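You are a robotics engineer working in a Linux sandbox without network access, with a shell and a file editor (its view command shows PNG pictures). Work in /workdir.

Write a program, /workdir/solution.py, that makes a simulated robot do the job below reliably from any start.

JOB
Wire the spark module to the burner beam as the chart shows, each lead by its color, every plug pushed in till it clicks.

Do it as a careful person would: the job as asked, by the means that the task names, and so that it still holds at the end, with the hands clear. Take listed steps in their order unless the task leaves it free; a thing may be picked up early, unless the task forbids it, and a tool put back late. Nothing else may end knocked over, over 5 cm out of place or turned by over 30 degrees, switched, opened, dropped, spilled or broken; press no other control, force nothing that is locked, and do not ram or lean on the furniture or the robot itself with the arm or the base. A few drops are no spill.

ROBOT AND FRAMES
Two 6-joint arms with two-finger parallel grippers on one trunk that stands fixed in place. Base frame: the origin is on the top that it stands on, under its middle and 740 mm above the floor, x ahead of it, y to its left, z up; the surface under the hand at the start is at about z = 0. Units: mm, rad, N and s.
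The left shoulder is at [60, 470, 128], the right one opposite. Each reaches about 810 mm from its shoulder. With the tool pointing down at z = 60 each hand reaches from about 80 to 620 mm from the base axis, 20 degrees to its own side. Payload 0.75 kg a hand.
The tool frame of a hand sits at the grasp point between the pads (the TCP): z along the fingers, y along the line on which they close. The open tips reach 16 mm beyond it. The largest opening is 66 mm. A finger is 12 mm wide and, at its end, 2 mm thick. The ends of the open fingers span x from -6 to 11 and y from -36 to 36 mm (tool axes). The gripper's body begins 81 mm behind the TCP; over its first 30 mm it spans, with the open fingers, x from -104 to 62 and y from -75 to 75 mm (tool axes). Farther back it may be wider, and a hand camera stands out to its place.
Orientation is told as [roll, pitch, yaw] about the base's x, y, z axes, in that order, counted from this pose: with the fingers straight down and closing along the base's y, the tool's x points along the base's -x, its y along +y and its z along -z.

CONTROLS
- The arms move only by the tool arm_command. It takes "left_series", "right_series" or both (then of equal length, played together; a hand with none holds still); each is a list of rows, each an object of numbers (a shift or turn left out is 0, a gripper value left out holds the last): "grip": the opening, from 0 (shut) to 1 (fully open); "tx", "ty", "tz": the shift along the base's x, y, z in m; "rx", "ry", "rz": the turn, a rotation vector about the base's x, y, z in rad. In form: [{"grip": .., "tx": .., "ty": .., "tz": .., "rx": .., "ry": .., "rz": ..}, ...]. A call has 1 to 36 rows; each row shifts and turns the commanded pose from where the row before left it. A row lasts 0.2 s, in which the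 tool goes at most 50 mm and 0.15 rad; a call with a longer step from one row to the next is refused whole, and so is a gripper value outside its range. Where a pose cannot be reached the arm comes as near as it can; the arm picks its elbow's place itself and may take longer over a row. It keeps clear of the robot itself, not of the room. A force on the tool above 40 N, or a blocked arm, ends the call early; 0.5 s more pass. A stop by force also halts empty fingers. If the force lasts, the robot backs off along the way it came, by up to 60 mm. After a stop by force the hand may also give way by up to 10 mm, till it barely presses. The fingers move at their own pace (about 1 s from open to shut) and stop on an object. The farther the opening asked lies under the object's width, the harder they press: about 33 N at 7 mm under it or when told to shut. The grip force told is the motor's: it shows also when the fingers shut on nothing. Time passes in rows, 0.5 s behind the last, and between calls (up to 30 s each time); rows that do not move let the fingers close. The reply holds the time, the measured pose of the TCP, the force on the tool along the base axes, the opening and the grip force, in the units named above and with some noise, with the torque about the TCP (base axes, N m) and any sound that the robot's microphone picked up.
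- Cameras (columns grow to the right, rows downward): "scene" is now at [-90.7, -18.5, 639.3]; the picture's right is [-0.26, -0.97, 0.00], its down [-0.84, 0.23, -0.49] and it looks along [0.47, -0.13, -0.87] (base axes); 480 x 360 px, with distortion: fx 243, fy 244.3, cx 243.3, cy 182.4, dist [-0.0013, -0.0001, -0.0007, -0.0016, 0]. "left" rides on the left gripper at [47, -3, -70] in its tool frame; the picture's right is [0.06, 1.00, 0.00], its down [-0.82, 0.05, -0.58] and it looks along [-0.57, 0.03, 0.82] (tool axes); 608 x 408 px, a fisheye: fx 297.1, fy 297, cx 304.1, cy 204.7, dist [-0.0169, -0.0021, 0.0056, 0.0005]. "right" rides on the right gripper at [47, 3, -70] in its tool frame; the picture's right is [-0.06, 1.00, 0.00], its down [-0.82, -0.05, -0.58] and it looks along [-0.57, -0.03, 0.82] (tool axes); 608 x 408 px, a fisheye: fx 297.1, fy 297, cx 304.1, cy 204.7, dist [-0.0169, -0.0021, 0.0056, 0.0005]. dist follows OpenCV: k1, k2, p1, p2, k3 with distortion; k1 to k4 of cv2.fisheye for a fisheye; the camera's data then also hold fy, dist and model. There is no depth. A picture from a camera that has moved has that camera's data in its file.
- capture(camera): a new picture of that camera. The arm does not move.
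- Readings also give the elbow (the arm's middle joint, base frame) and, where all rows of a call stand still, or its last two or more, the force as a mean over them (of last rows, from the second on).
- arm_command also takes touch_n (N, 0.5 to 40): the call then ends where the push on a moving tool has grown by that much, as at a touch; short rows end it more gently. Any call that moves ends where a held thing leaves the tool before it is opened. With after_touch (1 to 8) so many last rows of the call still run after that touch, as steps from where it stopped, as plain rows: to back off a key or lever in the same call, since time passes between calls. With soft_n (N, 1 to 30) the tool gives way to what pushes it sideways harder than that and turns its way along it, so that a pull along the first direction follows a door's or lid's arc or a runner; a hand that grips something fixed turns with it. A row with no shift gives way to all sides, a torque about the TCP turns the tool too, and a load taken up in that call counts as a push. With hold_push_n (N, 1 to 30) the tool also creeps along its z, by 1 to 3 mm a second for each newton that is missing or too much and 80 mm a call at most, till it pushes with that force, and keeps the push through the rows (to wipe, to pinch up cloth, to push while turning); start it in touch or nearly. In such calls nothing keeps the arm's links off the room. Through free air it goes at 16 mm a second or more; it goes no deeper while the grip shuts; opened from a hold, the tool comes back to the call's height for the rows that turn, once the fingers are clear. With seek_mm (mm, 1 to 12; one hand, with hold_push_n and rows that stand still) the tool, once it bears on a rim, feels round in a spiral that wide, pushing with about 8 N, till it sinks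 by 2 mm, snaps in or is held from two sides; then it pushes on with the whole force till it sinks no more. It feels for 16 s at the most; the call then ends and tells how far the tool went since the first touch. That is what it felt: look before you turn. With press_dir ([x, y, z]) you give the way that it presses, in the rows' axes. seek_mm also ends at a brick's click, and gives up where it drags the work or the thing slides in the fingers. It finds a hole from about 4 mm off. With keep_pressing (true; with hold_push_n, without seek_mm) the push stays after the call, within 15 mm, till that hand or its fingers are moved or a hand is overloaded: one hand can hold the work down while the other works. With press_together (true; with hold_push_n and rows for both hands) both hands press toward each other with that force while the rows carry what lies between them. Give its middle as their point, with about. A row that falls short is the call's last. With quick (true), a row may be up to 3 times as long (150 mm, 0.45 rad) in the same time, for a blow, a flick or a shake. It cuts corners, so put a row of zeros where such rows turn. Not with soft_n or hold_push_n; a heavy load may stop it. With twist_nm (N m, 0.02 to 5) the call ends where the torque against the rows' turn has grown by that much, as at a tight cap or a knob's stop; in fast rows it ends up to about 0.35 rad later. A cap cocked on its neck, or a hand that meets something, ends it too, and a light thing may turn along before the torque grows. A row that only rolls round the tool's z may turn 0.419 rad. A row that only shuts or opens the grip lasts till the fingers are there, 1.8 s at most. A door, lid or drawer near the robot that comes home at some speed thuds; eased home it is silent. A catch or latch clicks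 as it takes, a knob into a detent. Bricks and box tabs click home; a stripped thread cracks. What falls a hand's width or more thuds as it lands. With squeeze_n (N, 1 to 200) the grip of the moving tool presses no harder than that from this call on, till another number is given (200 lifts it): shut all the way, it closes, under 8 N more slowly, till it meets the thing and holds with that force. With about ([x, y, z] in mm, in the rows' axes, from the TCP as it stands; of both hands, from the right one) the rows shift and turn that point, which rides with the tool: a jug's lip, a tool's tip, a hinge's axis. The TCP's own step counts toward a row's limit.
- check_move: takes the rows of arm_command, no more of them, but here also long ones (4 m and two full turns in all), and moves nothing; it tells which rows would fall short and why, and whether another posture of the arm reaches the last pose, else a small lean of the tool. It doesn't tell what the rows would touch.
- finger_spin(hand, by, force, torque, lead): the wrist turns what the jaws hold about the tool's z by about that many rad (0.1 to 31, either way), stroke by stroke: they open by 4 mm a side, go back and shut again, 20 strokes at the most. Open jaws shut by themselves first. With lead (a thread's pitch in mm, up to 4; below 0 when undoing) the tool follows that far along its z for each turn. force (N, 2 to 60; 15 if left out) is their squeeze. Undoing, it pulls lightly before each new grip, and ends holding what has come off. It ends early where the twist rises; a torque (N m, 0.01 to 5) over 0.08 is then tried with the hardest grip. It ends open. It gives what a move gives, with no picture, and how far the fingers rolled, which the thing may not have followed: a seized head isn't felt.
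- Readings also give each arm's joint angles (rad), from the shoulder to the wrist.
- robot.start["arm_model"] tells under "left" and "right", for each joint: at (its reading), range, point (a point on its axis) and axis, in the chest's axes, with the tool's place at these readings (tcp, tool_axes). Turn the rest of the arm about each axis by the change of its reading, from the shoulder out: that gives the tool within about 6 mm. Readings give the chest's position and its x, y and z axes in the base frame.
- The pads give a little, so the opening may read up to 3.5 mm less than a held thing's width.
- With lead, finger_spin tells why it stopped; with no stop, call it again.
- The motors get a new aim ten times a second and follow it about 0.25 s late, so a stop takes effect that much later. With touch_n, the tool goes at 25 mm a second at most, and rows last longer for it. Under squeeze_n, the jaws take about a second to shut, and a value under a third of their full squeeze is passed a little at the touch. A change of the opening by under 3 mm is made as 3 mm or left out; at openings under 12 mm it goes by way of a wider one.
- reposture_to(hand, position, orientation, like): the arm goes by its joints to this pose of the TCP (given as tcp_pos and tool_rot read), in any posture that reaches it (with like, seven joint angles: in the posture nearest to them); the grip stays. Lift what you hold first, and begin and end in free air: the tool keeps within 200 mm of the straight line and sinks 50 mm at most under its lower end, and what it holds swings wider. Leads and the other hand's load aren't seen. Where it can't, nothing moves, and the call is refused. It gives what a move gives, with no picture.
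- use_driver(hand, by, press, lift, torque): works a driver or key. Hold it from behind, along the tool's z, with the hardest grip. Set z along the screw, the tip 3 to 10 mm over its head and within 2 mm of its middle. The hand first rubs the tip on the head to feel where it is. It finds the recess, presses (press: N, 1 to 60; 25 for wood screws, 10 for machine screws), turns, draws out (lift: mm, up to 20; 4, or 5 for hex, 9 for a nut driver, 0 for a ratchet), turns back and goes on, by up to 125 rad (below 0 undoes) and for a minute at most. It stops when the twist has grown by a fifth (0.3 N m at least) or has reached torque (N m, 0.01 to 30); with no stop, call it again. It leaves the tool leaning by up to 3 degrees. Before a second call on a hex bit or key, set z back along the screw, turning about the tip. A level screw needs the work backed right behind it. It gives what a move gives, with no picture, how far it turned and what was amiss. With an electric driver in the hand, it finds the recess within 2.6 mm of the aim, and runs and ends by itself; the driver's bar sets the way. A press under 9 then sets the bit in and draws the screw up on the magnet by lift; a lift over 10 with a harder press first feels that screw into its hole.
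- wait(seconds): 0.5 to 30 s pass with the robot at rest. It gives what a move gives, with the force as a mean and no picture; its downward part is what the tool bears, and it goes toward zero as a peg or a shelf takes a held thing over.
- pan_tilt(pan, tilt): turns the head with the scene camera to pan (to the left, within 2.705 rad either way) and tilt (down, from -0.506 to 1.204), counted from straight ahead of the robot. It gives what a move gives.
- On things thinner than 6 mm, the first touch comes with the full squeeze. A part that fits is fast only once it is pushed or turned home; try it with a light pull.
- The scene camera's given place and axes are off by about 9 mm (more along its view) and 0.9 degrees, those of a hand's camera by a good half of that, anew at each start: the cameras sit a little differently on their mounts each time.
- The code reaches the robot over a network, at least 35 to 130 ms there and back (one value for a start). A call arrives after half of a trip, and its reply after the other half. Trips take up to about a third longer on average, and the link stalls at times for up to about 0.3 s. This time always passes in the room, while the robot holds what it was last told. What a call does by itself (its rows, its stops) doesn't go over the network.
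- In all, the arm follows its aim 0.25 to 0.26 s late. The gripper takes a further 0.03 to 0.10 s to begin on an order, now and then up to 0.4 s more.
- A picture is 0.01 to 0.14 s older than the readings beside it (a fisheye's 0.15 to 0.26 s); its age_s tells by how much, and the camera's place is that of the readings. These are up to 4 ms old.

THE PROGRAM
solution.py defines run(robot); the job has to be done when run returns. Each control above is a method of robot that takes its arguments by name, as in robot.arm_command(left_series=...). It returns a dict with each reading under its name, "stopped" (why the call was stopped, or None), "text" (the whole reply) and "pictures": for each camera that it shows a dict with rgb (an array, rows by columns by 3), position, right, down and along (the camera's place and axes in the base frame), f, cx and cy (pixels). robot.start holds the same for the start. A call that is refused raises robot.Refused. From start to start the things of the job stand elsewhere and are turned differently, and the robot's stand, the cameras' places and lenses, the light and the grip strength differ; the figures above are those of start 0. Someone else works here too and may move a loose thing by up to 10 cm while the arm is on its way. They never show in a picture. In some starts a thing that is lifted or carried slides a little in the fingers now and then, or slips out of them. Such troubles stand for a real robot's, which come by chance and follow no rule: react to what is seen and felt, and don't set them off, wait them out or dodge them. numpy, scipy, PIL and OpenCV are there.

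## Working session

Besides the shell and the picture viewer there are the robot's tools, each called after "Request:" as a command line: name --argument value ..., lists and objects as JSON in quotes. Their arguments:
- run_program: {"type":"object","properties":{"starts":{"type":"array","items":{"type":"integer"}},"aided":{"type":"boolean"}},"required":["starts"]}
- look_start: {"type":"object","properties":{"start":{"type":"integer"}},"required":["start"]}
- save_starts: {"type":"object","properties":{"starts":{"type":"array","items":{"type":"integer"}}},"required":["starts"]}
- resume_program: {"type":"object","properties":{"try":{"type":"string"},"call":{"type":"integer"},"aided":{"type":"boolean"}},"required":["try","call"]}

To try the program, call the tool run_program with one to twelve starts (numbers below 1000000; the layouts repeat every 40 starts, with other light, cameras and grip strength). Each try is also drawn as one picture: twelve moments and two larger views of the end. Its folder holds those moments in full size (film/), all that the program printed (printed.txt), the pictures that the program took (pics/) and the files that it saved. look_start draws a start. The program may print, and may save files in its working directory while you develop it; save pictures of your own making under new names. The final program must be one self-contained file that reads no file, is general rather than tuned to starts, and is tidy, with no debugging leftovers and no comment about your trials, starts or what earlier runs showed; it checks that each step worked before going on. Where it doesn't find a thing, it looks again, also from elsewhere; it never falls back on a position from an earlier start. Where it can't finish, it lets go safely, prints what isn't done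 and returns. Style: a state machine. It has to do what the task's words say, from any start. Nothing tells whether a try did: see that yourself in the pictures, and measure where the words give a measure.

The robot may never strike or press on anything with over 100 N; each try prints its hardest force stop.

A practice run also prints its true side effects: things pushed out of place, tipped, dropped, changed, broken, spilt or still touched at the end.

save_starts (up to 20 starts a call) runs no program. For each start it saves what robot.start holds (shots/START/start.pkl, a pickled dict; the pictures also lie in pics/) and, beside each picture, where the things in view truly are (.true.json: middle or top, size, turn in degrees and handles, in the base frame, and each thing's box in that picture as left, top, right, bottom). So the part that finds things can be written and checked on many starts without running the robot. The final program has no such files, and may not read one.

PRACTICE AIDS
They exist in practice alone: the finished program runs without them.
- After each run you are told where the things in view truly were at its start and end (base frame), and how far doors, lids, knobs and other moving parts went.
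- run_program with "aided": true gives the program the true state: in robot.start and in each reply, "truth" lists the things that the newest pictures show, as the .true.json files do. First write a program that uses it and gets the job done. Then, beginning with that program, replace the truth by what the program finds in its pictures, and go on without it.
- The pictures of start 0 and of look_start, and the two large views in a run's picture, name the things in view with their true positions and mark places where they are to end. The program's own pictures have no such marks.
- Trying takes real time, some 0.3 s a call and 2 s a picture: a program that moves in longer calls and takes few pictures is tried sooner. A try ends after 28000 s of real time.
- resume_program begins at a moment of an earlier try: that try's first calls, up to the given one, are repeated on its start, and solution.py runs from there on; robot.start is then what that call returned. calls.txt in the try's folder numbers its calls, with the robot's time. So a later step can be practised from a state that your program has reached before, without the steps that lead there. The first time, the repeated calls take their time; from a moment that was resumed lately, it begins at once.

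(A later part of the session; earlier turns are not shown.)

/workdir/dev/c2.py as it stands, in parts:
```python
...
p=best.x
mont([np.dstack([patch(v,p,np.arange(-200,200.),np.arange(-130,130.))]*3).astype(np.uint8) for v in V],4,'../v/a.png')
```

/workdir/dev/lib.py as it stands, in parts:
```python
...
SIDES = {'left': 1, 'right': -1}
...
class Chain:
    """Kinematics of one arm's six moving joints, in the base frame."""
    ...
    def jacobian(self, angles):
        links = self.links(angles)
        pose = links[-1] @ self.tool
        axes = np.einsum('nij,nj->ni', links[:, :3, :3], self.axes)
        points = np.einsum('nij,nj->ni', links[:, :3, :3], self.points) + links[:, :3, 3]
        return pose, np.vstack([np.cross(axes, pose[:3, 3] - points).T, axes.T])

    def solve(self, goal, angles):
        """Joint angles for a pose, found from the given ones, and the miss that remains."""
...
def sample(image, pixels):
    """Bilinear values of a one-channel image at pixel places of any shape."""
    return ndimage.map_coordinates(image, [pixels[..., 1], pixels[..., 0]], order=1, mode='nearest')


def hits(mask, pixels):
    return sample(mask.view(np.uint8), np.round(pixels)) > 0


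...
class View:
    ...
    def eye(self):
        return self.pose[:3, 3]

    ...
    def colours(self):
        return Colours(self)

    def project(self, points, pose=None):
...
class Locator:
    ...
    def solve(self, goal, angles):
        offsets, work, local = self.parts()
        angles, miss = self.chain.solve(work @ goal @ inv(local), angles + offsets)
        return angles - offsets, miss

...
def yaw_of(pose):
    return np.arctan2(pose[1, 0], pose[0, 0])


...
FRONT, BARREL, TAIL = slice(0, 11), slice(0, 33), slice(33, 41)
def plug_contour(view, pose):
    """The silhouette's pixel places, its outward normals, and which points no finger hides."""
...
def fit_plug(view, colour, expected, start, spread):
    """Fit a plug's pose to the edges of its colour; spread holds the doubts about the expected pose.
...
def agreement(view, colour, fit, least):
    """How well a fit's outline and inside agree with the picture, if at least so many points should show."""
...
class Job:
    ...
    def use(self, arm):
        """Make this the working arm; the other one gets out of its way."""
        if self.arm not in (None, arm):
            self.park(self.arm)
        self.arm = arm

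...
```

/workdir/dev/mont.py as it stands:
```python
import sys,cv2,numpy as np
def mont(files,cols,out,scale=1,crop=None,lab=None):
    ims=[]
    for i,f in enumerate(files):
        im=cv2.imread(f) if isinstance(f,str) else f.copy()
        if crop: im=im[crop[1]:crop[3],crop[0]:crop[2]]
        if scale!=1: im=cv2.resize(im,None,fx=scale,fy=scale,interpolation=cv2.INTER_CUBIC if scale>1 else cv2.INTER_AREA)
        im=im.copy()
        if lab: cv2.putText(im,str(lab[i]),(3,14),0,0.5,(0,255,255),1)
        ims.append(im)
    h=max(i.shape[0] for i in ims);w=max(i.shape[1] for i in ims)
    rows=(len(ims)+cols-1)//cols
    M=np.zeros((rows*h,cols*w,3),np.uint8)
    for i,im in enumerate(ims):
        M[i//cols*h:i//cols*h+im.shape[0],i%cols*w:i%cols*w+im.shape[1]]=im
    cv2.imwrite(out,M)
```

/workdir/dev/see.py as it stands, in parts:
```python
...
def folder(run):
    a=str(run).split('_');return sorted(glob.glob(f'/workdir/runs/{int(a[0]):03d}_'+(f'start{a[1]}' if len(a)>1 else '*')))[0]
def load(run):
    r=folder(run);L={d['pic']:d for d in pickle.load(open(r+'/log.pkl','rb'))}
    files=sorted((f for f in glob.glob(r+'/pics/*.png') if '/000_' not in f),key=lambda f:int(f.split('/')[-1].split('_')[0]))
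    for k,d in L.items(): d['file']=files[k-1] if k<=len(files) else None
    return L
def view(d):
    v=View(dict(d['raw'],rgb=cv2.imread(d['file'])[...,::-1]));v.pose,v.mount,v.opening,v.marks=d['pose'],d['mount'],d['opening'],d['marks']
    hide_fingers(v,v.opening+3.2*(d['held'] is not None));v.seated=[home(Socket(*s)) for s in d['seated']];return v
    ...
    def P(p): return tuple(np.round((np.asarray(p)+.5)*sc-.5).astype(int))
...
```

View /workdir/v/a.png

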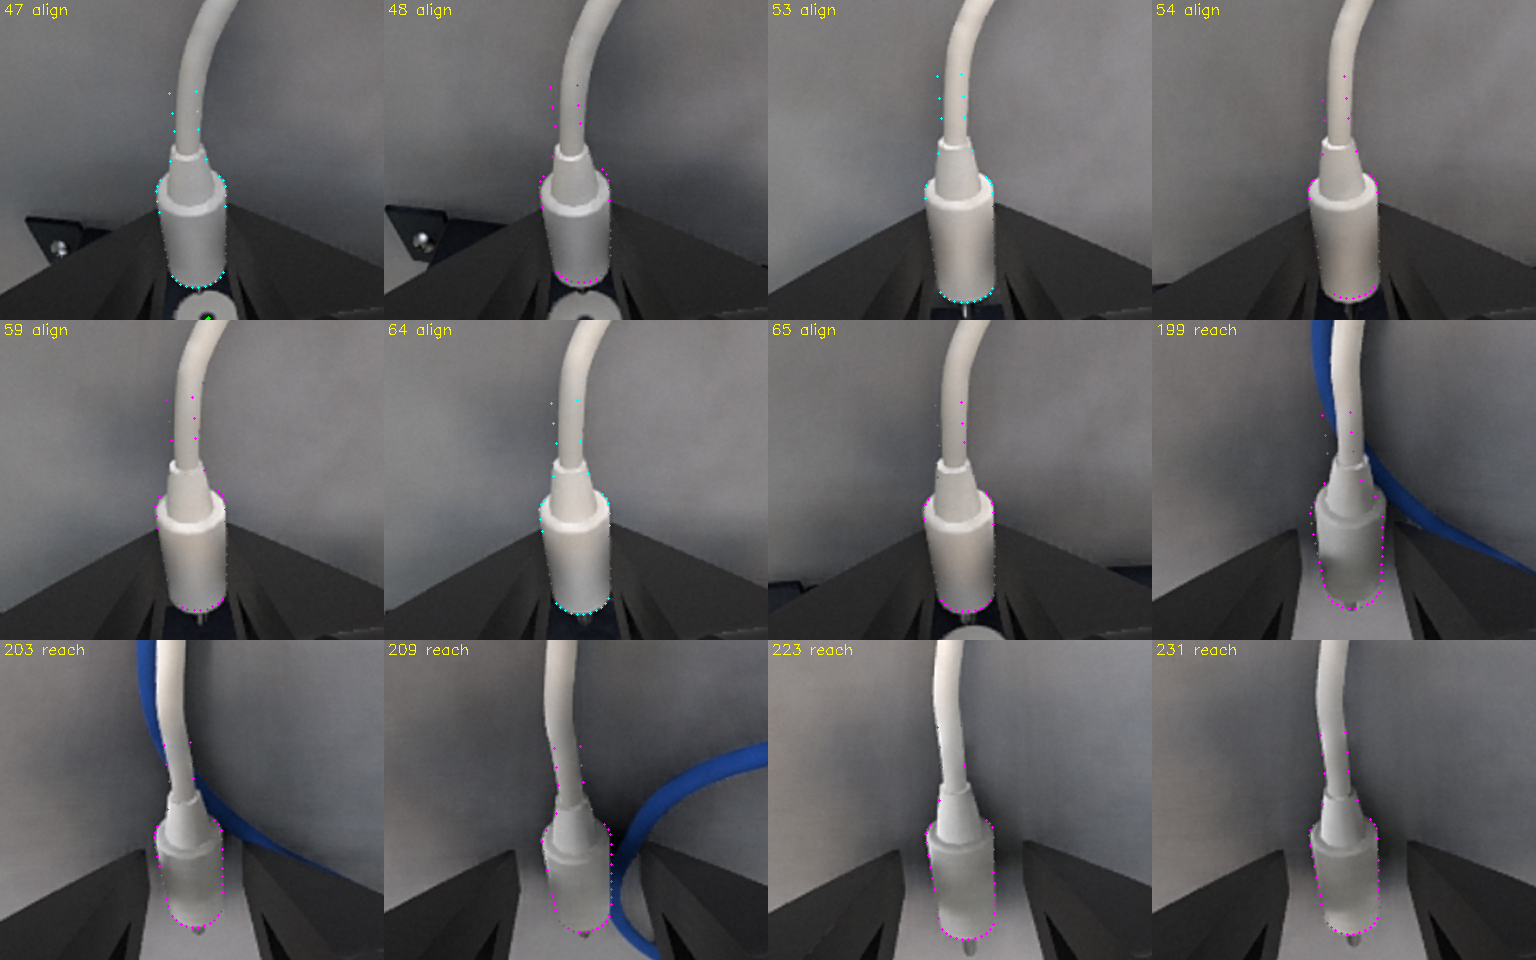

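```bash
cd /workdir/dev; cat > w1.py <<'E'
from see import *
L=load('13_0')
for k in (46,47,48,53,54,59,64,65,198,199,202,203,209,213,217,223,227,231,236,237,238,239,240):
    d=L[k];v=view(d)
    for c,e,r,a in d['fits']:
        if e is None: continue
        pose,shown,borne=fit=fit_plug(v,c,e,e,a[0])
        middle = v.project(pose[:3, 3])
        inside = middle + (plug_contour(v, pose)[0][BARREL] - middle) * np.array([0.3, 0.7])[:, None, None]
        f=sample(v.colours.field[c],inside)
        tr=' '.join(f"T{t['centre']} y{t['yaw']+90:.0f} r{t['tilt']-90:.0f}" for t in (d['truth'] or [])[:] if t['name']==f"{d['colour']} plug" and t['centre'][1]!=-100)
        print(k,d['state'],'borne',borne[BARREL].sum(),'/',shown[BARREL].sum(),'fill %.2f'%hits(v.colours.mask[c],inside).mean(),np.round(np.percentile(f,[5,50,95])*60),'agree %.2f'%agreement(v,c,fit,9),pose[:3,3],'y%.1f r%.1f'%(np.degrees(yaw_of(pose)),np.degrees(pose[2,0])),tr)
E
python3 w1.py; sed -n '/#343/,/#390/p' ../runs/013_start0/trace.txt | cut -c1-230
```

```text
46 reach borne 33 / 33 fill 0.70 [100. 142. 162.] agree 0.77 [ -43.9 -199.     6.6] y-36.2 r-0.5 T[395.0, -300.0, 7.0] y-36 r0
47 align borne 16 / 16 fill 0.59 [100. 122. 158.] agree 0.66 [ -29.9 -254.5   40.2] y-0.3 r1.3 T[408.0, -354.0, 41.0] y0 r1
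48 align borne 15 / 15 fill 0.20 [ 90. 111. 162.] agree 0.22 [  -9.3 -255.4   31. ] y-0.0 r-0.6 T[429.0, -355.0, 31.0] y0 r-1
53 align borne 19 / 19 fill 0.59 [ 93. 123. 162.] agree 0.66 [ -33.7 -255.9   35.6] y-0.6 r3.7 T[405.0, -356.0, 37.0] y0 r1
54 align borne 19 / 19 fill 0.21 [ 81. 112. 167.] agree 0.24 [  -8.  -255.1   31.4] y0.0 r0.1 T[430.0, -355.0, 32.0] y-1 r-2
59 align borne 21 / 21 fill 0.33 [ 93. 118. 159.] agree 0.37 [ -33.2 -255.6   35.6] y-0.5 r-0.1 T[406.0, -356.0, 36.0] y-1 r-1
64 align borne 21 / 21 fill 0.52 [ 92. 121. 156.] agree 0.57 [ -34.8 -256.    36.6] y-0.5 r1.5 T[404.0, -356.0, 37.0] y0 r0
65 align borne 21 / 21 fill 0.30 [ 88. 114. 160.] agree 0.34 [  -8.8 -255.4   30.7] y0.0 r-0.4 T[430.0, -355.0, 31.0] y0 r-1
198 reach borne 33 / 33 fill 0.58 [105. 130. 158.] agree 0.64 [-161.  -147.7    8. ] y-74.2 r-5.5 T[277.0, -250.0, 7.0] y-75 r-3
199 reach borne 18 / 33 fill 0.26 [ 70.  95. 158.] agree 0.16 [-161.1 -146.6    7.2] y-77.4 r-4.0 T[277.0, -248.0, 7.0] y-78 r-3
202 reach borne 33 / 33 fill 0.61 [103. 131. 159.] agree 0.67 [-161.4 -144.7    7.7] y-77.7 r-5.0 T[277.0, -247.0, 7.0] y-79 r-3
203 reach borne 27 / 33 fill 0.06 [ 79.  88. 132.] agree 0.06 [-161.3 -144.6    7.7] y-77.6 r-4.2 T[277.0, -246.0, 7.0] y-79 r-3
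209 reach borne 26 / 33 fill 0.14 [ 93. 106. 144.] agree 0.12 [-184.  -104.3    6.8] y-70.9 r-1.7 T[254.0, -207.0, 7.0] y-71 r0
213 reach borne 23 / 33 fill 0.29 [ 83. 103. 146.] agree 0.22 [-183.9 -104.6    6.5] y-71.0 r-1.0 T[254.0, -207.0, 7.0] y-71 r0
217 reach borne 26 / 33 fill 0.09 [ 90. 106. 130.] agree 0.08 [-183.9 -104.3    6.5] y-70.9 r-1.1 T[254.0, -207.0, 7.0] y-71 r0
223 reach borne 27 / 33 fill 0.06 [ 82.  92. 132.] agree 0.06 [-232.6 -101.6    6.6] y-86.7 r-1.3 T[205.0, -203.0, 7.0] y-87 r0
227 reach borne 24 / 33 fill 0.27 [ 78.  96. 172.] agree 0.22 [-232.6 -102.3    6.2] y-86.9 r-2.0 T[205.0, -203.0, 7.0] y-87 r0
231 reach borne 32 / 33 fill 0.08 [ 82.  90. 126.] agree 0.08 [-232.8 -101.3    6.8] y-86.7 r-1.2 T[205.0, -203.0, 7.0] y-87 r0
236 reach borne 33 / 33 fill 0.89 [119. 139. 162.] agree 0.99 [-168.9  -33.6    6.4] y-66.5 r-1.1 T[269.0, -135.0, 7.0] y-66 r0
237 reach borne 33 / 33 fill 0.30 [ 94. 115. 150.] agree 0.34 [-169.3  -32.6    6.9] y-66.5 r-1.5 T[269.0, -135.0, 7.0] y-66 r0
238 align borne 14 / 14 fill 0.74 [104. 129. 148.] agree 0.82 [ -32.5 -255.9   40.2] y0.7 r4.1 T[406.0, -356.0, 40.0] y1 r4
239 align borne 12 / 12 fill 0.44 [ 96. 119. 150.] agree 0.49 [  -8.6 -255.5   31.7] y0.0 r-0.0 T[430.0, -355.0, 31.0] y0 r0
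240 align borne 8 / 8 fill 0.38 [ 96. 119. 153.] agree 0.43 [   1.1 -255.1   31.3] y-0.6 r-1.3 T[441.0, -355.0, 31.0] y0 r0
   #343 pic115 r marks 4 jump [ 0.1  0.1 -0.1] cpu 1.0
     refit yellow [-12.6  67.9  32. ] y-0.0 r-0.3 d [ 0.2 -0.1  0. ] T[459.0, 65.0, 32.0] y0 r0 T[427.0, -32.0, 32.0] y0 r1
CHOOSE yellow #343 sim 537 real 720
LOCATE green #343 sim 537 real 720
   #344 r mv [-130.8 -291.4  228.8] err [-1.3  0.2 11.9] rot [ 1.3 -1.4  0.1] F [ 0.1  1.2 -5.7] w 49.5  st 0.00
   #345 l mv [-158.1  273.8  180. ] err [-4.9  1.9 -9.5] rot [1.3 0.4 0.2] F [-5.2  8.1 -3.3] w 66.0  st 0.00
   #346 pic116 l marks 2 jump [-0.5  0.4  0.5] cpu 0.4
     found green ['1.20 [-118.9  314.     7.5] y-11.5 r-7.2', '1.20 [-137.6  236.3    6.2] y-13.9 r-6.1'] T[322.0, 213.0, 7.0] y-14 r0 T[303.0, 136.0, 7.0] y-14 r0
PLAN green #346 sim 543 real 724
   #347 l mv [-230.3  162.5  180. ] err [ 1.3 -1.5 -3.3] rot [ 0.2 -0.5  0.2] F [-3.9 12.3 -5.6] w 66.0  st 0.00
   #348 pic117 l marks 4 jump [-0.1  0.2 -0.7] cpu 0.6
   errand left 0.5 False [-137.6  236.3    6.2] y-13.9 r0.0 -> None [-210.   182.5    6.5] y0.0 r0.0 roll 0.00
REACH green #348 sim 546 real 729
   #349 l mv [-139.   236.6   73.2] err [-1.7 -0.9  7.1] rot [-0.7  0.  -0.9] F [  3.4 -11.7  -0.4] w 44.0  st 0.00
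   #350 pic118 l marks 2 jump [-0.8  1.2 -0.4] cpu 0.4
     found green ['1.20 [-117.5  314.7    5.8] y-13.6 r0.1', '1.10 [-137.5  237.     6.5] y-14.0 r-1.6'] T[322.0, 213.0, 7.0] y-14 r0 T[303.0, 136.0, 7.0] y-14 r0
   #351 l mv [-138.6  237.2   35.5] err [-0.2  2.2 -4. ] rot [0.  0.2 0.2] F [ 0.4 -2.   3.1] w 27.1  st 0.17
   #352 pic119 l marks 2 jump [-0.5 -0.4  0.5] cpu 0.4
     refit green [-137.7  236.5    5.6] y-14.0 r0.8 d [-0.  -0.5 -0.9] T[322.0, 213.0, 7.0] y-14 r0 T[303.0, 136.0, 7.0] y-14 r0
   #353 l mv [-139.2  236.9   17.6] err [-1.   0.5  0.9] rot [0.1 0.2 0. ] F [-0.1 -1.5  7.4] w 27.3  st 0.27
   #354 pic120 l marks 2 jump [ 0.   0.3 -0.6] cpu 0.4
     refit green [-138.5  236.5    6.2] y-13.9 r-0.8 d [-0.8 -0.2  0.6] T[322.0, 213.0, 7.0] y-14 r0 T[303.0, 136.0, 7.0] y-14 r0
GRASP green #354 sim 555 real 737
   #355 grip 0 -> 11.7 sq 33.4
LAY_DOWN green #355 sim 557 real 739
   #356 l mv [-212.1  182.5   63.2] err [ 1.6 -0.6 -2.2] rot [ 0.1 -1.2  0.1] F [ 0.6 -3.   3.6] w 11.7  st 0.00
   #357 l mv [-212.1  182.5   19.7] err [-0.4  1.  -0. ] rot [-0.  -0.  -0.2] F [-0.4  3.1  2.6] w 11.7  st 0.00
   #358 grip 24.0 -> 23.8 sq 0.1
   #359 l mv [-212.1  182.5   68.2] err [ 0.1 -1.9  1. ] rot [-0.   0.2 -0.2] F [ 0.8  0.5 -6. ] w 23.5  st 0.00
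CHOOSE green #359 sim 565 real 747
LOCATE green #359 sim 565 real 747
   #360 l mv [-194.8  248.2  180. ] err [ 1.3 -1.8  3.1] rot [-0.2  0.   0.5] F [-1.7  0.9 -5.8] w 66.0  st 0.00
   #361 pic121 l marks 2 jump [-0.3 -0.5  0.3] cpu 0.3
     found green ['1.20 [-118.1  313.7    5.9] y-1.5 r-6.4', '1.20 [-207.2  182.9    4.4] y-24.6 r-6.4'] T[321.0, 213.0, 7.0] y-4 r0 T[233.0, 83.0, 7.0] y-24 r0
PLAN green #361 sim 567 real 749
   #362 l mv [-230.3  163.4  180. ] err [-0.5  0.5 -4.7] rot [ 0.7 -0.   0.1] F [-3.1 13.  -4.5] w 66.0  st 0.00
   #363 pic122 l marks 3 jump [-0.2  0.2 -0.5] cpu 0.4
   errand left 0.5 False [-207.2  182.9    4.4] y-24.6 r0.0 -> None [-210.   183.4    6.5] y0.0 r0.0 roll 0.00
REACH green #363 sim 569 real 755
   #364 l mv [-208.5  183.5   71.4] err [ 0.4 -0.1  5.8] rot [-0.5  0.7 -0.1] F [  3.6 -10.9  -0.5] w 44.0  st 0.00
   #365 pic123 l marks 4 jump [ 0.9  0.1 -0.1] cpu 0.5
     found green ['1.20 [-119.2  312.1    6.9] y-2.6 r-0.9', '1.10 [-206.2  183.3    6. ] y-23.5 r-1.1'] T[321.0, 213.0, 7.0] y-4 r0 T[233.0, 83.0, 7.0] y-24 r0
   #366 l mv [-207.4  183.8   35. ] err [-0.5  2.5 -3. ] rot [-0.  -0.3 -0.6] F [0.8 0.1 2.2] w 27.1  st 0.12
   #367 pic124 l marks 1 jump [0.1 0.3 0.3] cpu 0.3
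     refit green [-207.2  183.4    6.3] y-23.6 r-0.3 d [-0.9 -0.3  0.3] T[321.0, 213.0, 7.0] y-4 r0 T[233.0, 83.0, 7.0] y-24 r0
   #368 l mv [-208.5  184.    18.3] err [-0.  -0.  -0.1] rot [ 0.2  0.  -0.1] F [-0.4 -1.4  7.9] w 27.3  st 0.18
   #369 pic125 l marks 1 jump [-0.  -0.2 -0.3] cpu 0.3
     refit green [-207.4  183.1    6.4] y-23.5 r-0.8 d [-0.1 -0.4  0.1] T[321.0, 213.0, 7.0] y-4 r0 T[233.0, 83.0, 7.0] y-24 r0
GRASP green #369 sim 578 real 763
   #370 grip 0 -> 11.4 sq 32.9
LAY_DOWN green #370 sim 580 real 764
   #371 l mv [-211.4  183.4   63. ] err [-1.3  1.2 -1.4] rot [ 0.4 -0.9 -0.2] F [-0.4 11.6  0.1] w 11.4  st 0.00
   #372 l mv [-211.4  183.4   19.5] err [ 0.5 -0.9 -0.1] rot [-0.3  0.1  0.4] F [-0.2 -2.5  4.3] w 11.4  st 0.00
   #373 grip 24.0 -> 24.4 sq 0.0
   #374 l mv [-211.4  183.4   68. ] err [ 0.4 -0.4  0. ] rot [0.  0.2 0. ] F [-1.   1.8 -6.3] w 24.4  st 0.00
CHOOSE green #374 sim 587 real 771
LOCATE green #374 sim 587 real 771
   #375 l mv [-194.4  248.6  180. ] err [ 2.3 -1.3  3.9] rot [-0.4  0.1  0.3] F [-1.9  1.6 -6.9] w 66.0  st 0.00
   #376 pic126 l marks 2 jump [-0.4  0.   0. ] cpu 0.3
     found green ['1.20 [-118.3  313.6    5.9] y-1.9 r-5.9', '1.20 [-206.6  182.9    6.5] y-24.9 r-6.7'] T[321.0, 213.0, 7.0] y-4 r0 T[234.0, 82.0, 7.0] y-24 r0
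PLAN green #376 sim 589 real 774
   #377 l mv [-230.3  162.7  180. ] err [-1.8  0.2 -5.5] rot [0.6 0.1 0. ] F [-1.9  6.  -0.4] w 66.0  st 0.00
   #378 pic127 l marks 4 jump [-0.3  0.1 -0.4] cpu 0.5
   errand left 0.5 False [-206.6  182.9    6.5] y-24.9 r0.0 -> None [-210.   182.7    6.5] y0.0 r0.0 roll 0.00
REACH green #378 sim 592 real 779
   #379 l mv [-207.9  183.5   73.5] err [-0.5 -1.5  5.7] rot [-0.8  0.4 -0.2] F [  2.4 -11.4  -1.2] w 44.0  st 0.00
   #380 pic128 l marks 4 jump [ 0.6  0.4 -0.5] cpu 0.6
     found green ['1.20 [-118.   312.4    6.4] y-1.7 r-1.8', '1.10 [-205.4  182.5    6.4] y-23.5 r-2.9'] T[321.0, 213.0, 7.0] y-4 r0 T[234.0, 82.0, 7.0] y-24 r0
   #381 l mv [-206.2  182.9   35.4] err [-0.1  2.6 -1.7] rot [ 0.1  0.  -0.3] F [-0.1 -2.4  4.3] w 26.8  st 0.07
   #382 pic129 l marks 1 jump [-0.1  0.   0.4] cpu 0.3
     refit green [-206.2  182.6    6.6] y-23.7 r-1.5 d [-0.8 -0.2  0.2] T[321.0, 213.0, 7.0] y-4 r0 T[234.0, 82.0, 7.0] y-24 r0
   #383 l mv [-207.2  183.1   18.6] err [-0.7  0.5 -0.2] rot [ 0.1 -0.1  0.1] F [-1.3 -2.3 10.7] w 27.3  st 0.17
   #384 pic130 l marks 1 jump [ 0.2  0.3 -0.6] cpu 0.3
     refit green [-206.2  182.8    6. ] y-23.6 r-0.6 d [-0.1  0.1 -0.5] T[321.0, 213.0, 7.0] y-4 r0 T[234.0, 82.0, 7.0] y-24 r0
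GRASP green #384 sim 601 real 787
   #385 grip 0 -> 11.4 sq 33.2
LAY_DOWN green #385 sim 603 real 789
   #386 l mv [-211.8  182.7   63.3] err [ 0.5  0.4 -2.2] rot [ 0.2 -0.7 -0.2] F [-0.8 11.  -0.4] w 11.4  st 0.00
   #387 l mv [-211.8  182.7   19.8] err [ 0.3 -1.2  1.9] rot [-0.2 -0.1  0. ] F [-0.2 -2.9  3.7] w 11.4  st 0.00
   #388 grip 24.0 -> 24.4 sq 0.1
   #389 l mv [-211.8  182.7   68.3] err [0.6 0.5 0.3] rot [ 0.  -0.1 -0. ] F [-0.2  0.9 -6.4] w 24.4  st 0.00
CHOOSE green #389 sim 610 real 795
LOCATE green #389 sim 610 real 795
   #390 l mv [-194.5  248.1  180. ] err [ 0.8 -3.4  3.9] rot [-0.5  0.2  0.1] F [-0.6  1.6 -7.2] w 65.8  st 0.00
```

```bash
cd /workdir/dev; cat > m1.py <<'E'
from see import *
import matplotlib;matplotlib.use('Agg');import matplotlib.pyplot as plt
run=sys.argv[1]
M,start=pickle.load(open(folder(run)+'/moves.pkl','rb'))
fig,ax=plt.subplots(4,6,figsize=(20,11))
for si,side in enumerate(SIDES):
    ch=Chain(start,side);ms=[m for m in M if m['side']==side and m['k'].get('push') is None]
    lag=np.array([ch.solve(m['aim'],m['end'])[0]-m['end'] for m in ms])*1e3
    way=np.array([m['way'] for m in ms]);tr=np.array([m['end']-m['start'] for m in ms])*1e3
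    low=np.array([m['state'] in('release',) or (np.linalg.inv(m['work'])@ch.pose(m['end']))[2,3]<24 for m in ms])
    for j in range(6):
        a=ax[2*si,j];a.scatter(np.arange(len(ms)),lag[:,j],c=np.where(low,'k',np.where(way[:,j]>0,'r','b')),s=8);a.set_title(f'{side} j{j+1}')
        a.plot([m['lag'][j,0]*1e3+m['lag'][j,1]*1e3 for m in ms],'r',lw=.5);a.plot([m['lag'][j,0]*1e3-m['lag'][j,1]*1e3 for m in ms],'b',lw=.5)
        a=ax[2*si+1,j];a.scatter(np.arcsinh(tr[:,j]/10),lag[:,j],c=np.where(low,'k',np.where(way[:,j]>0,'r','b')),s=8)
plt.tight_layout();plt.savefig('../v/a.png',dpi=80)
E
python3 m1.py 13_0
```

```text
Traceback (most recent call last):
  File "/workdir/dev/m1.py", line 2, in <module>
    import matplotlib;matplotlib.use('Agg');import matplotlib.pyplot as plt
    ^^^^^^^^^^^^^^^^^
ModuleNotFoundError: No module named 'matplotlib'
```

View /workdir/v/a.png

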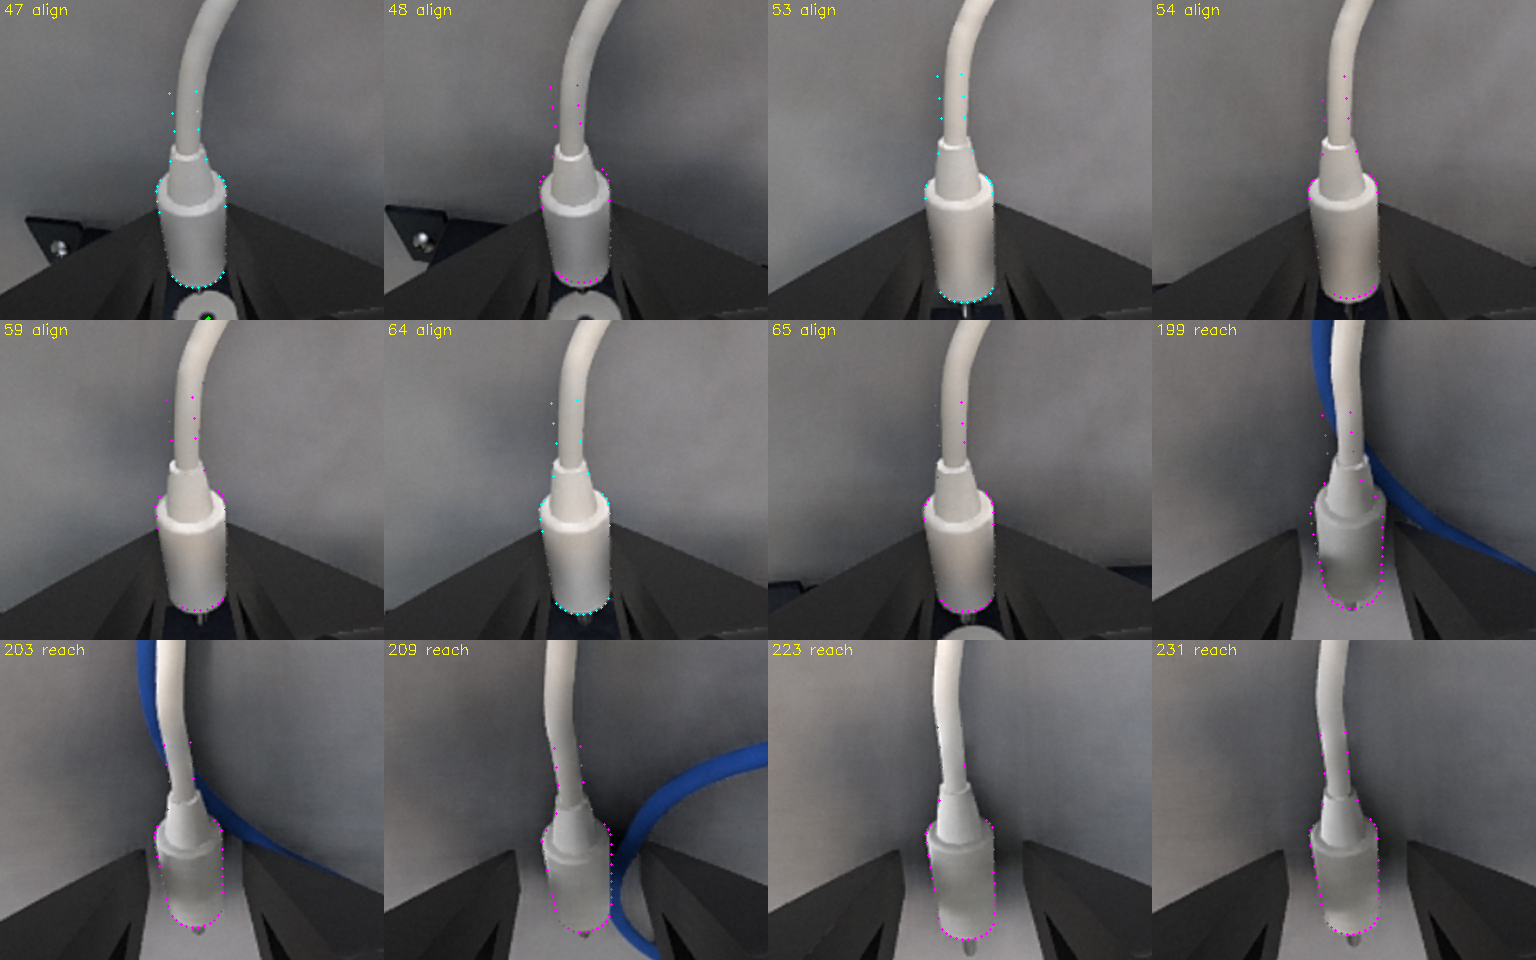

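```bash
cd /workdir/dev; cat > m1.py <<'E'
from see import *
def plot(x,y,c,title,lines=()):
    im=np.full((230,260,3),255,np.uint8);x=np.asarray(x,float);lo,hi=min(y.min(),-5)-1,max(y.max(),5)+1
    X=lambda v:int(5+250*(v-x.min())/(np.ptp(x)+1e-9));Y=lambda v:int(225-205*(v-lo)/(hi-lo))
    for g in range(-40,41,5):
        if lo<g<hi: cv2.line(im,(0,Y(g)),(260,Y(g)),(150,)*3 if g==0 else (230,)*3);cv2.putText(im,str(g),(0,Y(g)),0,.3,(0,0,0))
    for l in lines: cv2.polylines(im,[np.int32([(X(a),Y(b)) for a,b in zip(x,l)])],False,(0,160,0))
    for a,b,k in zip(x,y,c): cv2.circle(im,(X(a),Y(b)),2,{'k':(0,0,0),'r':(0,0,255),'b':(255,0,0)}[k],-1)
    cv2.putText(im,title,(60,12),0,.45,(0,0,0));return im
run=sys.argv[1]
M,start=pickle.load(open(folder(run)+'/moves.pkl','rb'));rows=[]
for si,side in enumerate(SIDES):
    ch=Chain(start,side);ms=[m for m in M if m['side']==side and m['k'].get('push') is None]
    lag=np.array([ch.solve(m['aim'],m['end'])[0]-m['end'] for m in ms])*1e3
    way=np.array([m['way'] for m in ms]);tr=np.array([m['end']-m['start'] for m in ms])*1e3
    low=np.array([m['state'] in('release',) or (np.linalg.inv(m['work'])@ch.pose(m['end']))[2,3]<24 for m in ms])
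    C=[np.where(low,'k',np.where(way[:,j]>0,'r','b')) for j in range(6)]
    rows.append(np.hstack([plot(np.arange(len(ms)),lag[:,j],C[j],f'{side} j{j+1} time',[[1e3*(m['lag'][j,0]+s*m['lag'][j,1]) for m in ms] for s in(1,-1)]) for j in range(6)]))
    rows.append(np.hstack([plot(np.arcsinh(tr[:,j]/10),lag[:,j],C[j],f'{side} j{j+1} travel') for j in range(6)]))
cv2.imwrite('../v/a.png',np.vstack(rows))
E
python3 m1.py 13_0
```

```text
(no output)
```

View /workdir/v/a.png

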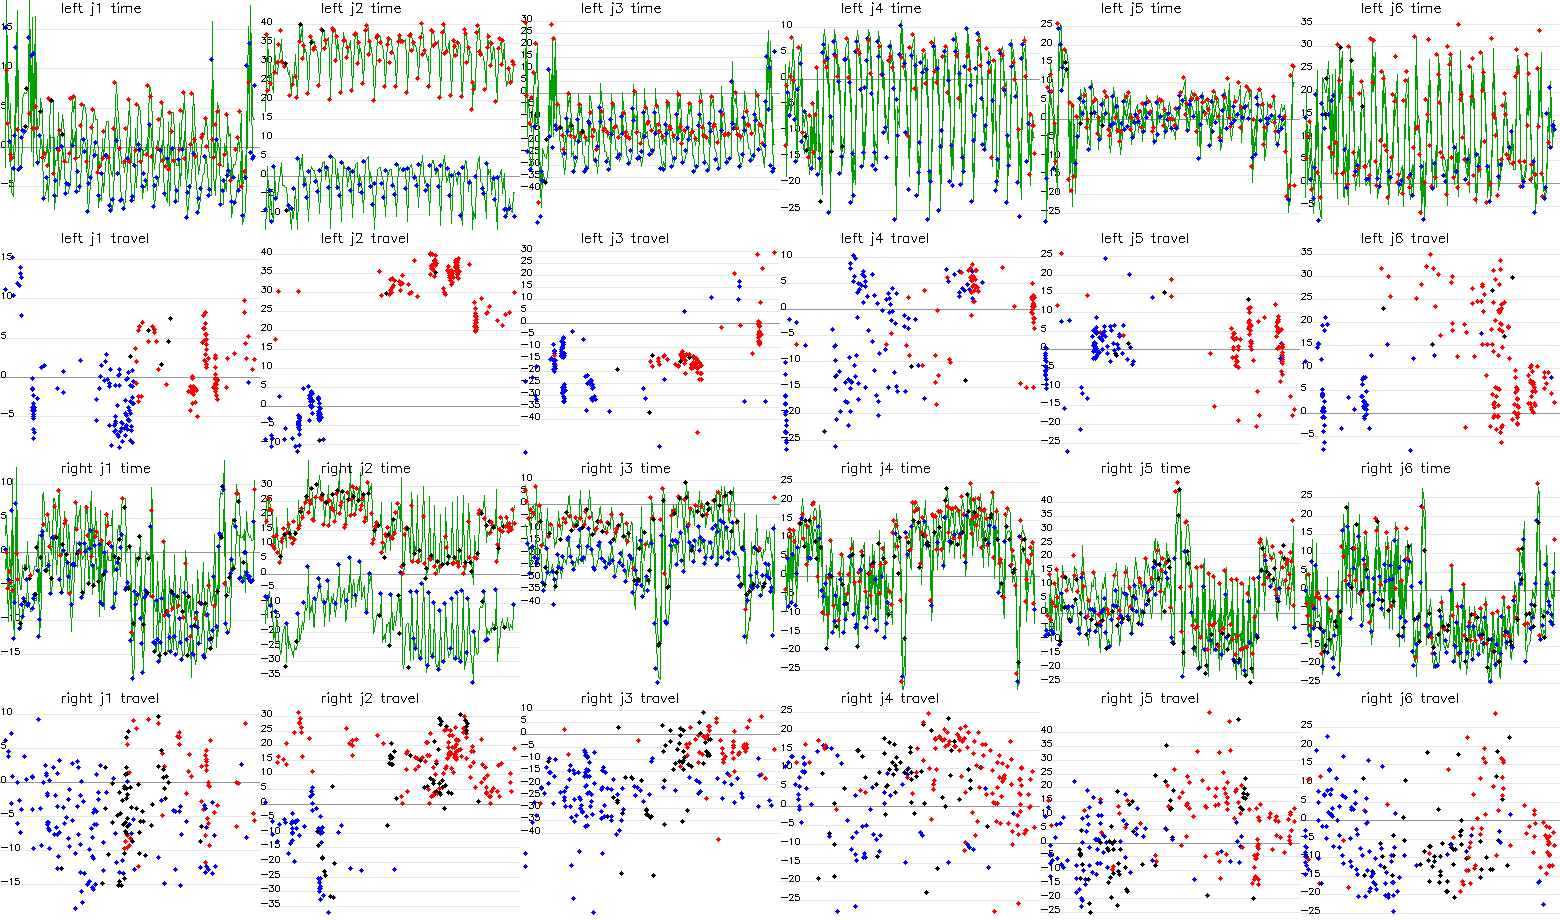

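```bash
cd /workdir/dev; cat > m2.py <<'E'
from see import *
for run in sys.argv[1:]:
  M,start=pickle.load(open(folder(run)+'/moves.pkl','rb'))
  for si,side in enumerate(SIDES):
    ch=Chain(start,side);ms=[m for m in M if m['side']==side and m['k'].get('push') is None and m['state'] not in ('release','push') and (np.linalg.inv(m['work'])@ch.pose(m['end']))[2,3]>24]
    lag=np.array([ch.solve(m['aim'],m['end'])[0]-m['end'] for m in ms])*1e3
    way=np.array([m['way'] for m in ms]);tr=np.array([m['end']-m['start'] for m in ms])*1e3
    ok=np.abs(tr)>15
    def feats(m,kind):
        T,J=ch.jacobian(m['end']);Ji=inv(J);F=[np.diag(m['way'])]
        if 'c' in kind: F+=[Ji[:,:3]*1e3, Ji[:,3:]@T[:3,:3]]
        if 'b' in kind: F+=[Ji[:,3:]]
        if 'j' in kind: F+=[np.eye(6)]
        if 'g' in kind: F+=[np.diag(J[2]/500)]
        if 'q' in kind: F+=[np.diag(m['end']-ch.rest)]
        if 'f' in kind: F+=[np.diag(m['way']*np.abs(J[2])/500)]
        return np.hstack(F)
    for kind in ('j','c','cj','cg','cjg','jq','jg','cjgq','cjgfb'):
        A=np.array([feats(m,kind) for m in ms]);x=np.linalg.lstsq(np.vstack([A[ok],.01*np.eye(A.shape[2])]),np.r_[lag[ok],np.zeros(A.shape[2])],rcond=None)[0];r=(lag-A@x)
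        print(run,side,len(ms),kind.ljust(6),np.array([r[ok[:,j],j].std() for j in range(6)]),x if kind in('c','cg') else '')
E
python3 m2.py 13_0 13_2
```

```text
13_0 left 178 j      [ 4.8  5.6 11.7  9.6  7.3  9.4] 
13_0 left 178 c      [2.4 4.3 5.9 5.7 3.9 5.3] [  2.1  14.9   5.8   2.6   2.2   2.8   1.1  -2.5  -5.3 -10.7   1.6  -1.3]
13_0 left 178 cj     [1.9 3.  3.3 3.8 3.5 4. ] 
13_0 left 178 cg     [1.8 2.2 3.4 3.7 3.5 4. ] [  3.2  15.7   7.9   1.7   3.8   1.9   1.5  -1.2 -11.8 -22.2  11.7  -0.8   0.   22.   11.   17.3  34.9  -0.7]
13_0 left 178 cjg    [1.9 2.1 3.1 3.7 3.4 4. ] 
13_0 left 178 jq     [ 3.   5.5 11.7  9.5  6.1  8.6] 
13_0 left 178 jg     [ 4.8  5.6 11.3  8.9  7.3  9.4] 
13_0 left 178 cjgq   [1.9 2.1 3.1 3.7 3.4 4. ] 
13_0 left 178 cjgfb  [1.9 2.  3.1 3.6 3.4 4. ] 
13_0 right 176 j      [ 5.7  8.6 10.7 10.4 11.5 10.7] 
13_0 right 176 c      [2.3 6.1 6.  4.4 5.7 5.4] [ 3.  10.5  9.8  3.6  4.3  3.2  1.2  0.3 -1.4 10.6  9.6  0.6]
13_0 right 176 cj     [2.3 4.  4.7 3.8 5.  5. ] 
13_0 right 176 cg     [2.3 4.1 4.6 3.7 5.  5. ] [ 2.9 14.8  7.7  2.9  4.4  3.1  1.6  1.  -3.8 12.2 13.3  0.  -0.  22.7  6.5 16.  16.1 14.9]
13_0 right 176 cjg    [2.3 3.4 4.6 3.7 5.  5. ] 
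13_0 right 176 jq     [ 3.8  6.9  9.1  9.4 10.7  7.3] 
13_0 right 176 jg     [ 5.7  8.3  8.8  8.2  8.4 10.7] 
13_0 right 176 cjgq   [2.1 2.9 4.4 3.7 5.  5. ] 
13_0 right 176 cjgfb  [2.5 2.8 4.4 3.6 5.  4.8] 
13_2 left 37 j      [ 5.6  5.6 11.8  4.9 10.   6.5] 
13_2 left 37 c      [4.9 5.6 8.6 3.9 7.3 5.7] [ 1.3 15.6  9.7  3.7  5.3 -0.1  0.3 -1.8 -3.4 -5.9  1.2 -0.9]
13_2 left 37 cj     [4.8 4.9 7.1 2.  5.6 4.7] 
13_2 left 37 cg     [4.8 4.4 6.9 2.1 5.6 4.8] [  3.3  15.7   7.4   4.1   4.2   2.    1.5  -1.4  -9.2 -18.2  11.4  -1.    0.   26.    2.   -8.6  23.   -2.6]
13_2 left 37 cjg    [4.8 4.3 6.9 2.  5.6 4.8] 
13_2 left 37 jq     [ 4.6  5.1 10.7  4.9  7.1  5.9] 
13_2 left 37 jg     [ 5.6  5.  11.5  4.8  8.   6.5] 
13_2 left 37 cjgq   [4.8 4.4 6.4 1.9 5.5 4.6] 
13_2 left 37 cjgfb  [4.9 4.3 6.4 1.9 4.7 4.8] 
13_2 right 33 j      [6.6 6.3 7.6 5.7 7.5 8. ] 
13_2 right 33 c      [6.1 6.4 7.2 5.2 6.7 7.7] [-0.4 15.7 10.   2.8  5.1  1.1  0.6  0.4 -0.7  1.8  0.5  2.7]
13_2 right 33 cj     [5.7 4.4 6.3 3.3 4.4 7. ] 
13_2 right 33 cg     [5.6 4.4 6.3 2.9 4.7 7.1] [  0.8  17.9   8.9   3.2   4.1   2.4   1.1   0.4  -6.1  11.8   8.7   1.8   0.   25.9   8.4   8.3 -41.7  -6. ]
13_2 right 33 cjg    [5.6 4.1 6.2 2.7 4.2 7. ] 
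13_2 right 33 jq     [5.8 4.1 7.6 4.8 5.7 7.9] 
13_2 right 33 jg     [6.6 4.2 7.5 4.6 6.3 8. ] 
13_2 right 33 cjgq   [5.6 3.6 5.8 2.7 4.1 7.1] 
13_2 right 33 cjgfb  [5.5 3.5 6.  2.9 4.1 6.9] 
```

```bash
cd /workdir/dev; cat > m3.py <<'E'
from see import *
D=[]
for run in sys.argv[1:]:
  M,start=pickle.load(open(folder(run)+'/moves.pkl','rb'))
  for side in SIDES:
    ch=Chain(start,side);ms=[m for m in M if m['side']==side and m['k'].get('push') is None]
    for m in ms:
        m['L']=ch.solve(m['aim'],m['end'])[0]-m['end'];m['T'],m['J']=ch.jacobian(m['end']);m['z']=(inv(m['work'])@m['T'])[2,3]
    D.append(ms)
FR=np.array([2.8,15.5,8,2.8,4,2.6])*1e-3;GR=np.array([0,23,8,10,15,0])*1e-3
def run(loc=2e-3,fade=1.0,sc=np.array([1.5,2,2.5,3,3,3])*1e-3,cart=(6,.015),skip=True,fs=.15):
    E=[];O=[];K=[]
    for ms in D:
        x=np.r_[np.zeros(6),FR,GR,np.zeros(6)];P=np.diag(np.r_[[cart[0]]*3,[cart[1]]*3,.0005+fs*FR,1e-4+.25*GR,[loc]*6])**2
        for m in ms:
            Ji=inv(m['J']);H=np.hstack([Ji[:,:3],Ji[:,3:]@m['T'][:3,:3],np.diag(m['way']),np.diag(m['J'][2]/500),np.eye(6)])
            tr=m['end']-m['start'];keep=np.r_[np.ones(18),np.full(6,np.exp(-(np.linalg.norm(tr)+.03)/fade))]
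            x=x*keep;P=P*np.outer(keep,keep)+np.diag((1-keep**2)*loc**2)
            s=m['L']-H@x;old=m['L']-m['lag'][:,0]-m['way']*m['lag'][:,1]
            use=(np.abs(tr)>.002)|(s*m['way']>0)
            E.append(m['J'][:3]@(s*use));O.append(m['J'][:3]@(old*use));K.append((np.linalg.norm(tr),m['state']=='align',m['z']<24 or m['state']=='release'))
            if skip and K[-1][2]: continue
            h=H[use];G=P@h.T@inv(h@P@h.T+np.diag(sc[use]**2));x=x+G@np.clip(s[use],-.03,.03);P=P-G@h@P
    E,O,K=np.array(E),np.array(O),np.array(K);ok=K[:,2]==0
    f=lambda A,s:np.sqrt((A[s]**2).mean(0))
    return f"long {f(E,ok&(K[:,0]>.25))} short {f(E,ok&(K[:,0]<.25))} align-short {np.round(f(E,(K[:,1]>0)&(K[:,0]<.25))*100)} max {np.abs(E[ok]).max():.1f} | old {f(O,ok&(K[:,0]>.25))} {f(O,ok&(K[:,0]<.25))} {np.round(100*f(O,(K[:,1]>0)&(K[:,0]<.25)))}"
for kw in (dict(),dict(skip=False),dict(loc=1e-3),dict(loc=4e-3),dict(fade=.3),dict(fade=3),dict(loc=3e-3,fade=.3),dict(fs=.3),dict(sc=np.full(6,1e-3)),dict(sc=np.full(6,4e-3))): print(str(kw)[:30].ljust(30),run(**kw))
E
python3 m3.py 13_0 13_1 13_2
```

```text
{}                             long [1.  1.  1.9] short [0.5 0.7 1.4] align-short [45. 54. 70.] max 12.9 | old [2.  1.6 4.9] [0.8 1.3 1.7] [74. 75. 72.]
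{'skip': False}                long [1.  1.1 1.9] short [0.5 0.7 1.3] align-short [46. 54. 68.] max 12.9 | old [2.  1.6 4.9] [0.8 1.3 1.7] [74. 75. 72.]
{'loc': 0.001}                 long [1.  1.1 1.9] short [0.5 0.7 1.6] align-short [45. 54. 87.] max 12.9 | old [2.  1.6 4.9] [0.8 1.3 1.7] [74. 75. 72.]
{'loc': 0.004}                 long [1.  1.1 1.9] short [0.5 0.7 1.3] align-short [49. 57. 56.] max 12.9 | old [2.  1.6 4.9] [0.8 1.3 1.7] [74. 75. 72.]
{'fade': 0.3}                  long [1.  1.1 1.9] short [0.5 0.7 1.5] align-short [45. 55. 77.] max 12.9 | old [2.  1.6 4.9] [0.8 1.3 1.7] [74. 75. 72.]
{'fade': 3}                    long [1.  1.1 1.9] short [0.5 0.7 1.4] align-short [44. 53. 74.] max 12.9 | old [2.  1.6 4.9] [0.8 1.3 1.7] [74. 75. 72.]
{'loc': 0.003, 'fade': 0.3}    long [1.  1.1 1.9] short [0.5 0.7 1.4] align-short [45. 56. 70.] max 12.9 | old [2.  1.6 4.9] [0.8 1.3 1.7] [74. 75. 72.]
{'fs': 0.3}                    long [1.  1.1 1.9] short [0.5 0.7 1.4] align-short [46. 54. 70.] max 12.9 | old [2.  1.6 4.9] [0.8 1.3 1.7] [74. 75. 72.]
{'sc': array([0., 0., 0., 0.,  long [1.  1.1 2. ] short [0.5 0.7 1.3] align-short [52. 56. 58.] max 12.9 | old [2.  1.6 4.9] [0.8 1.3 1.7] [74. 75. 72.]
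{'sc': array([0., 0., 0., 0.,  long [1.  1.1 1.9] short [0.5 0.7 1.6] align-short [45. 54. 90.] max 12.9 | old [2.  1.6 4.9] [0.8 1.3 1.7] [74. 75. 72.]
```

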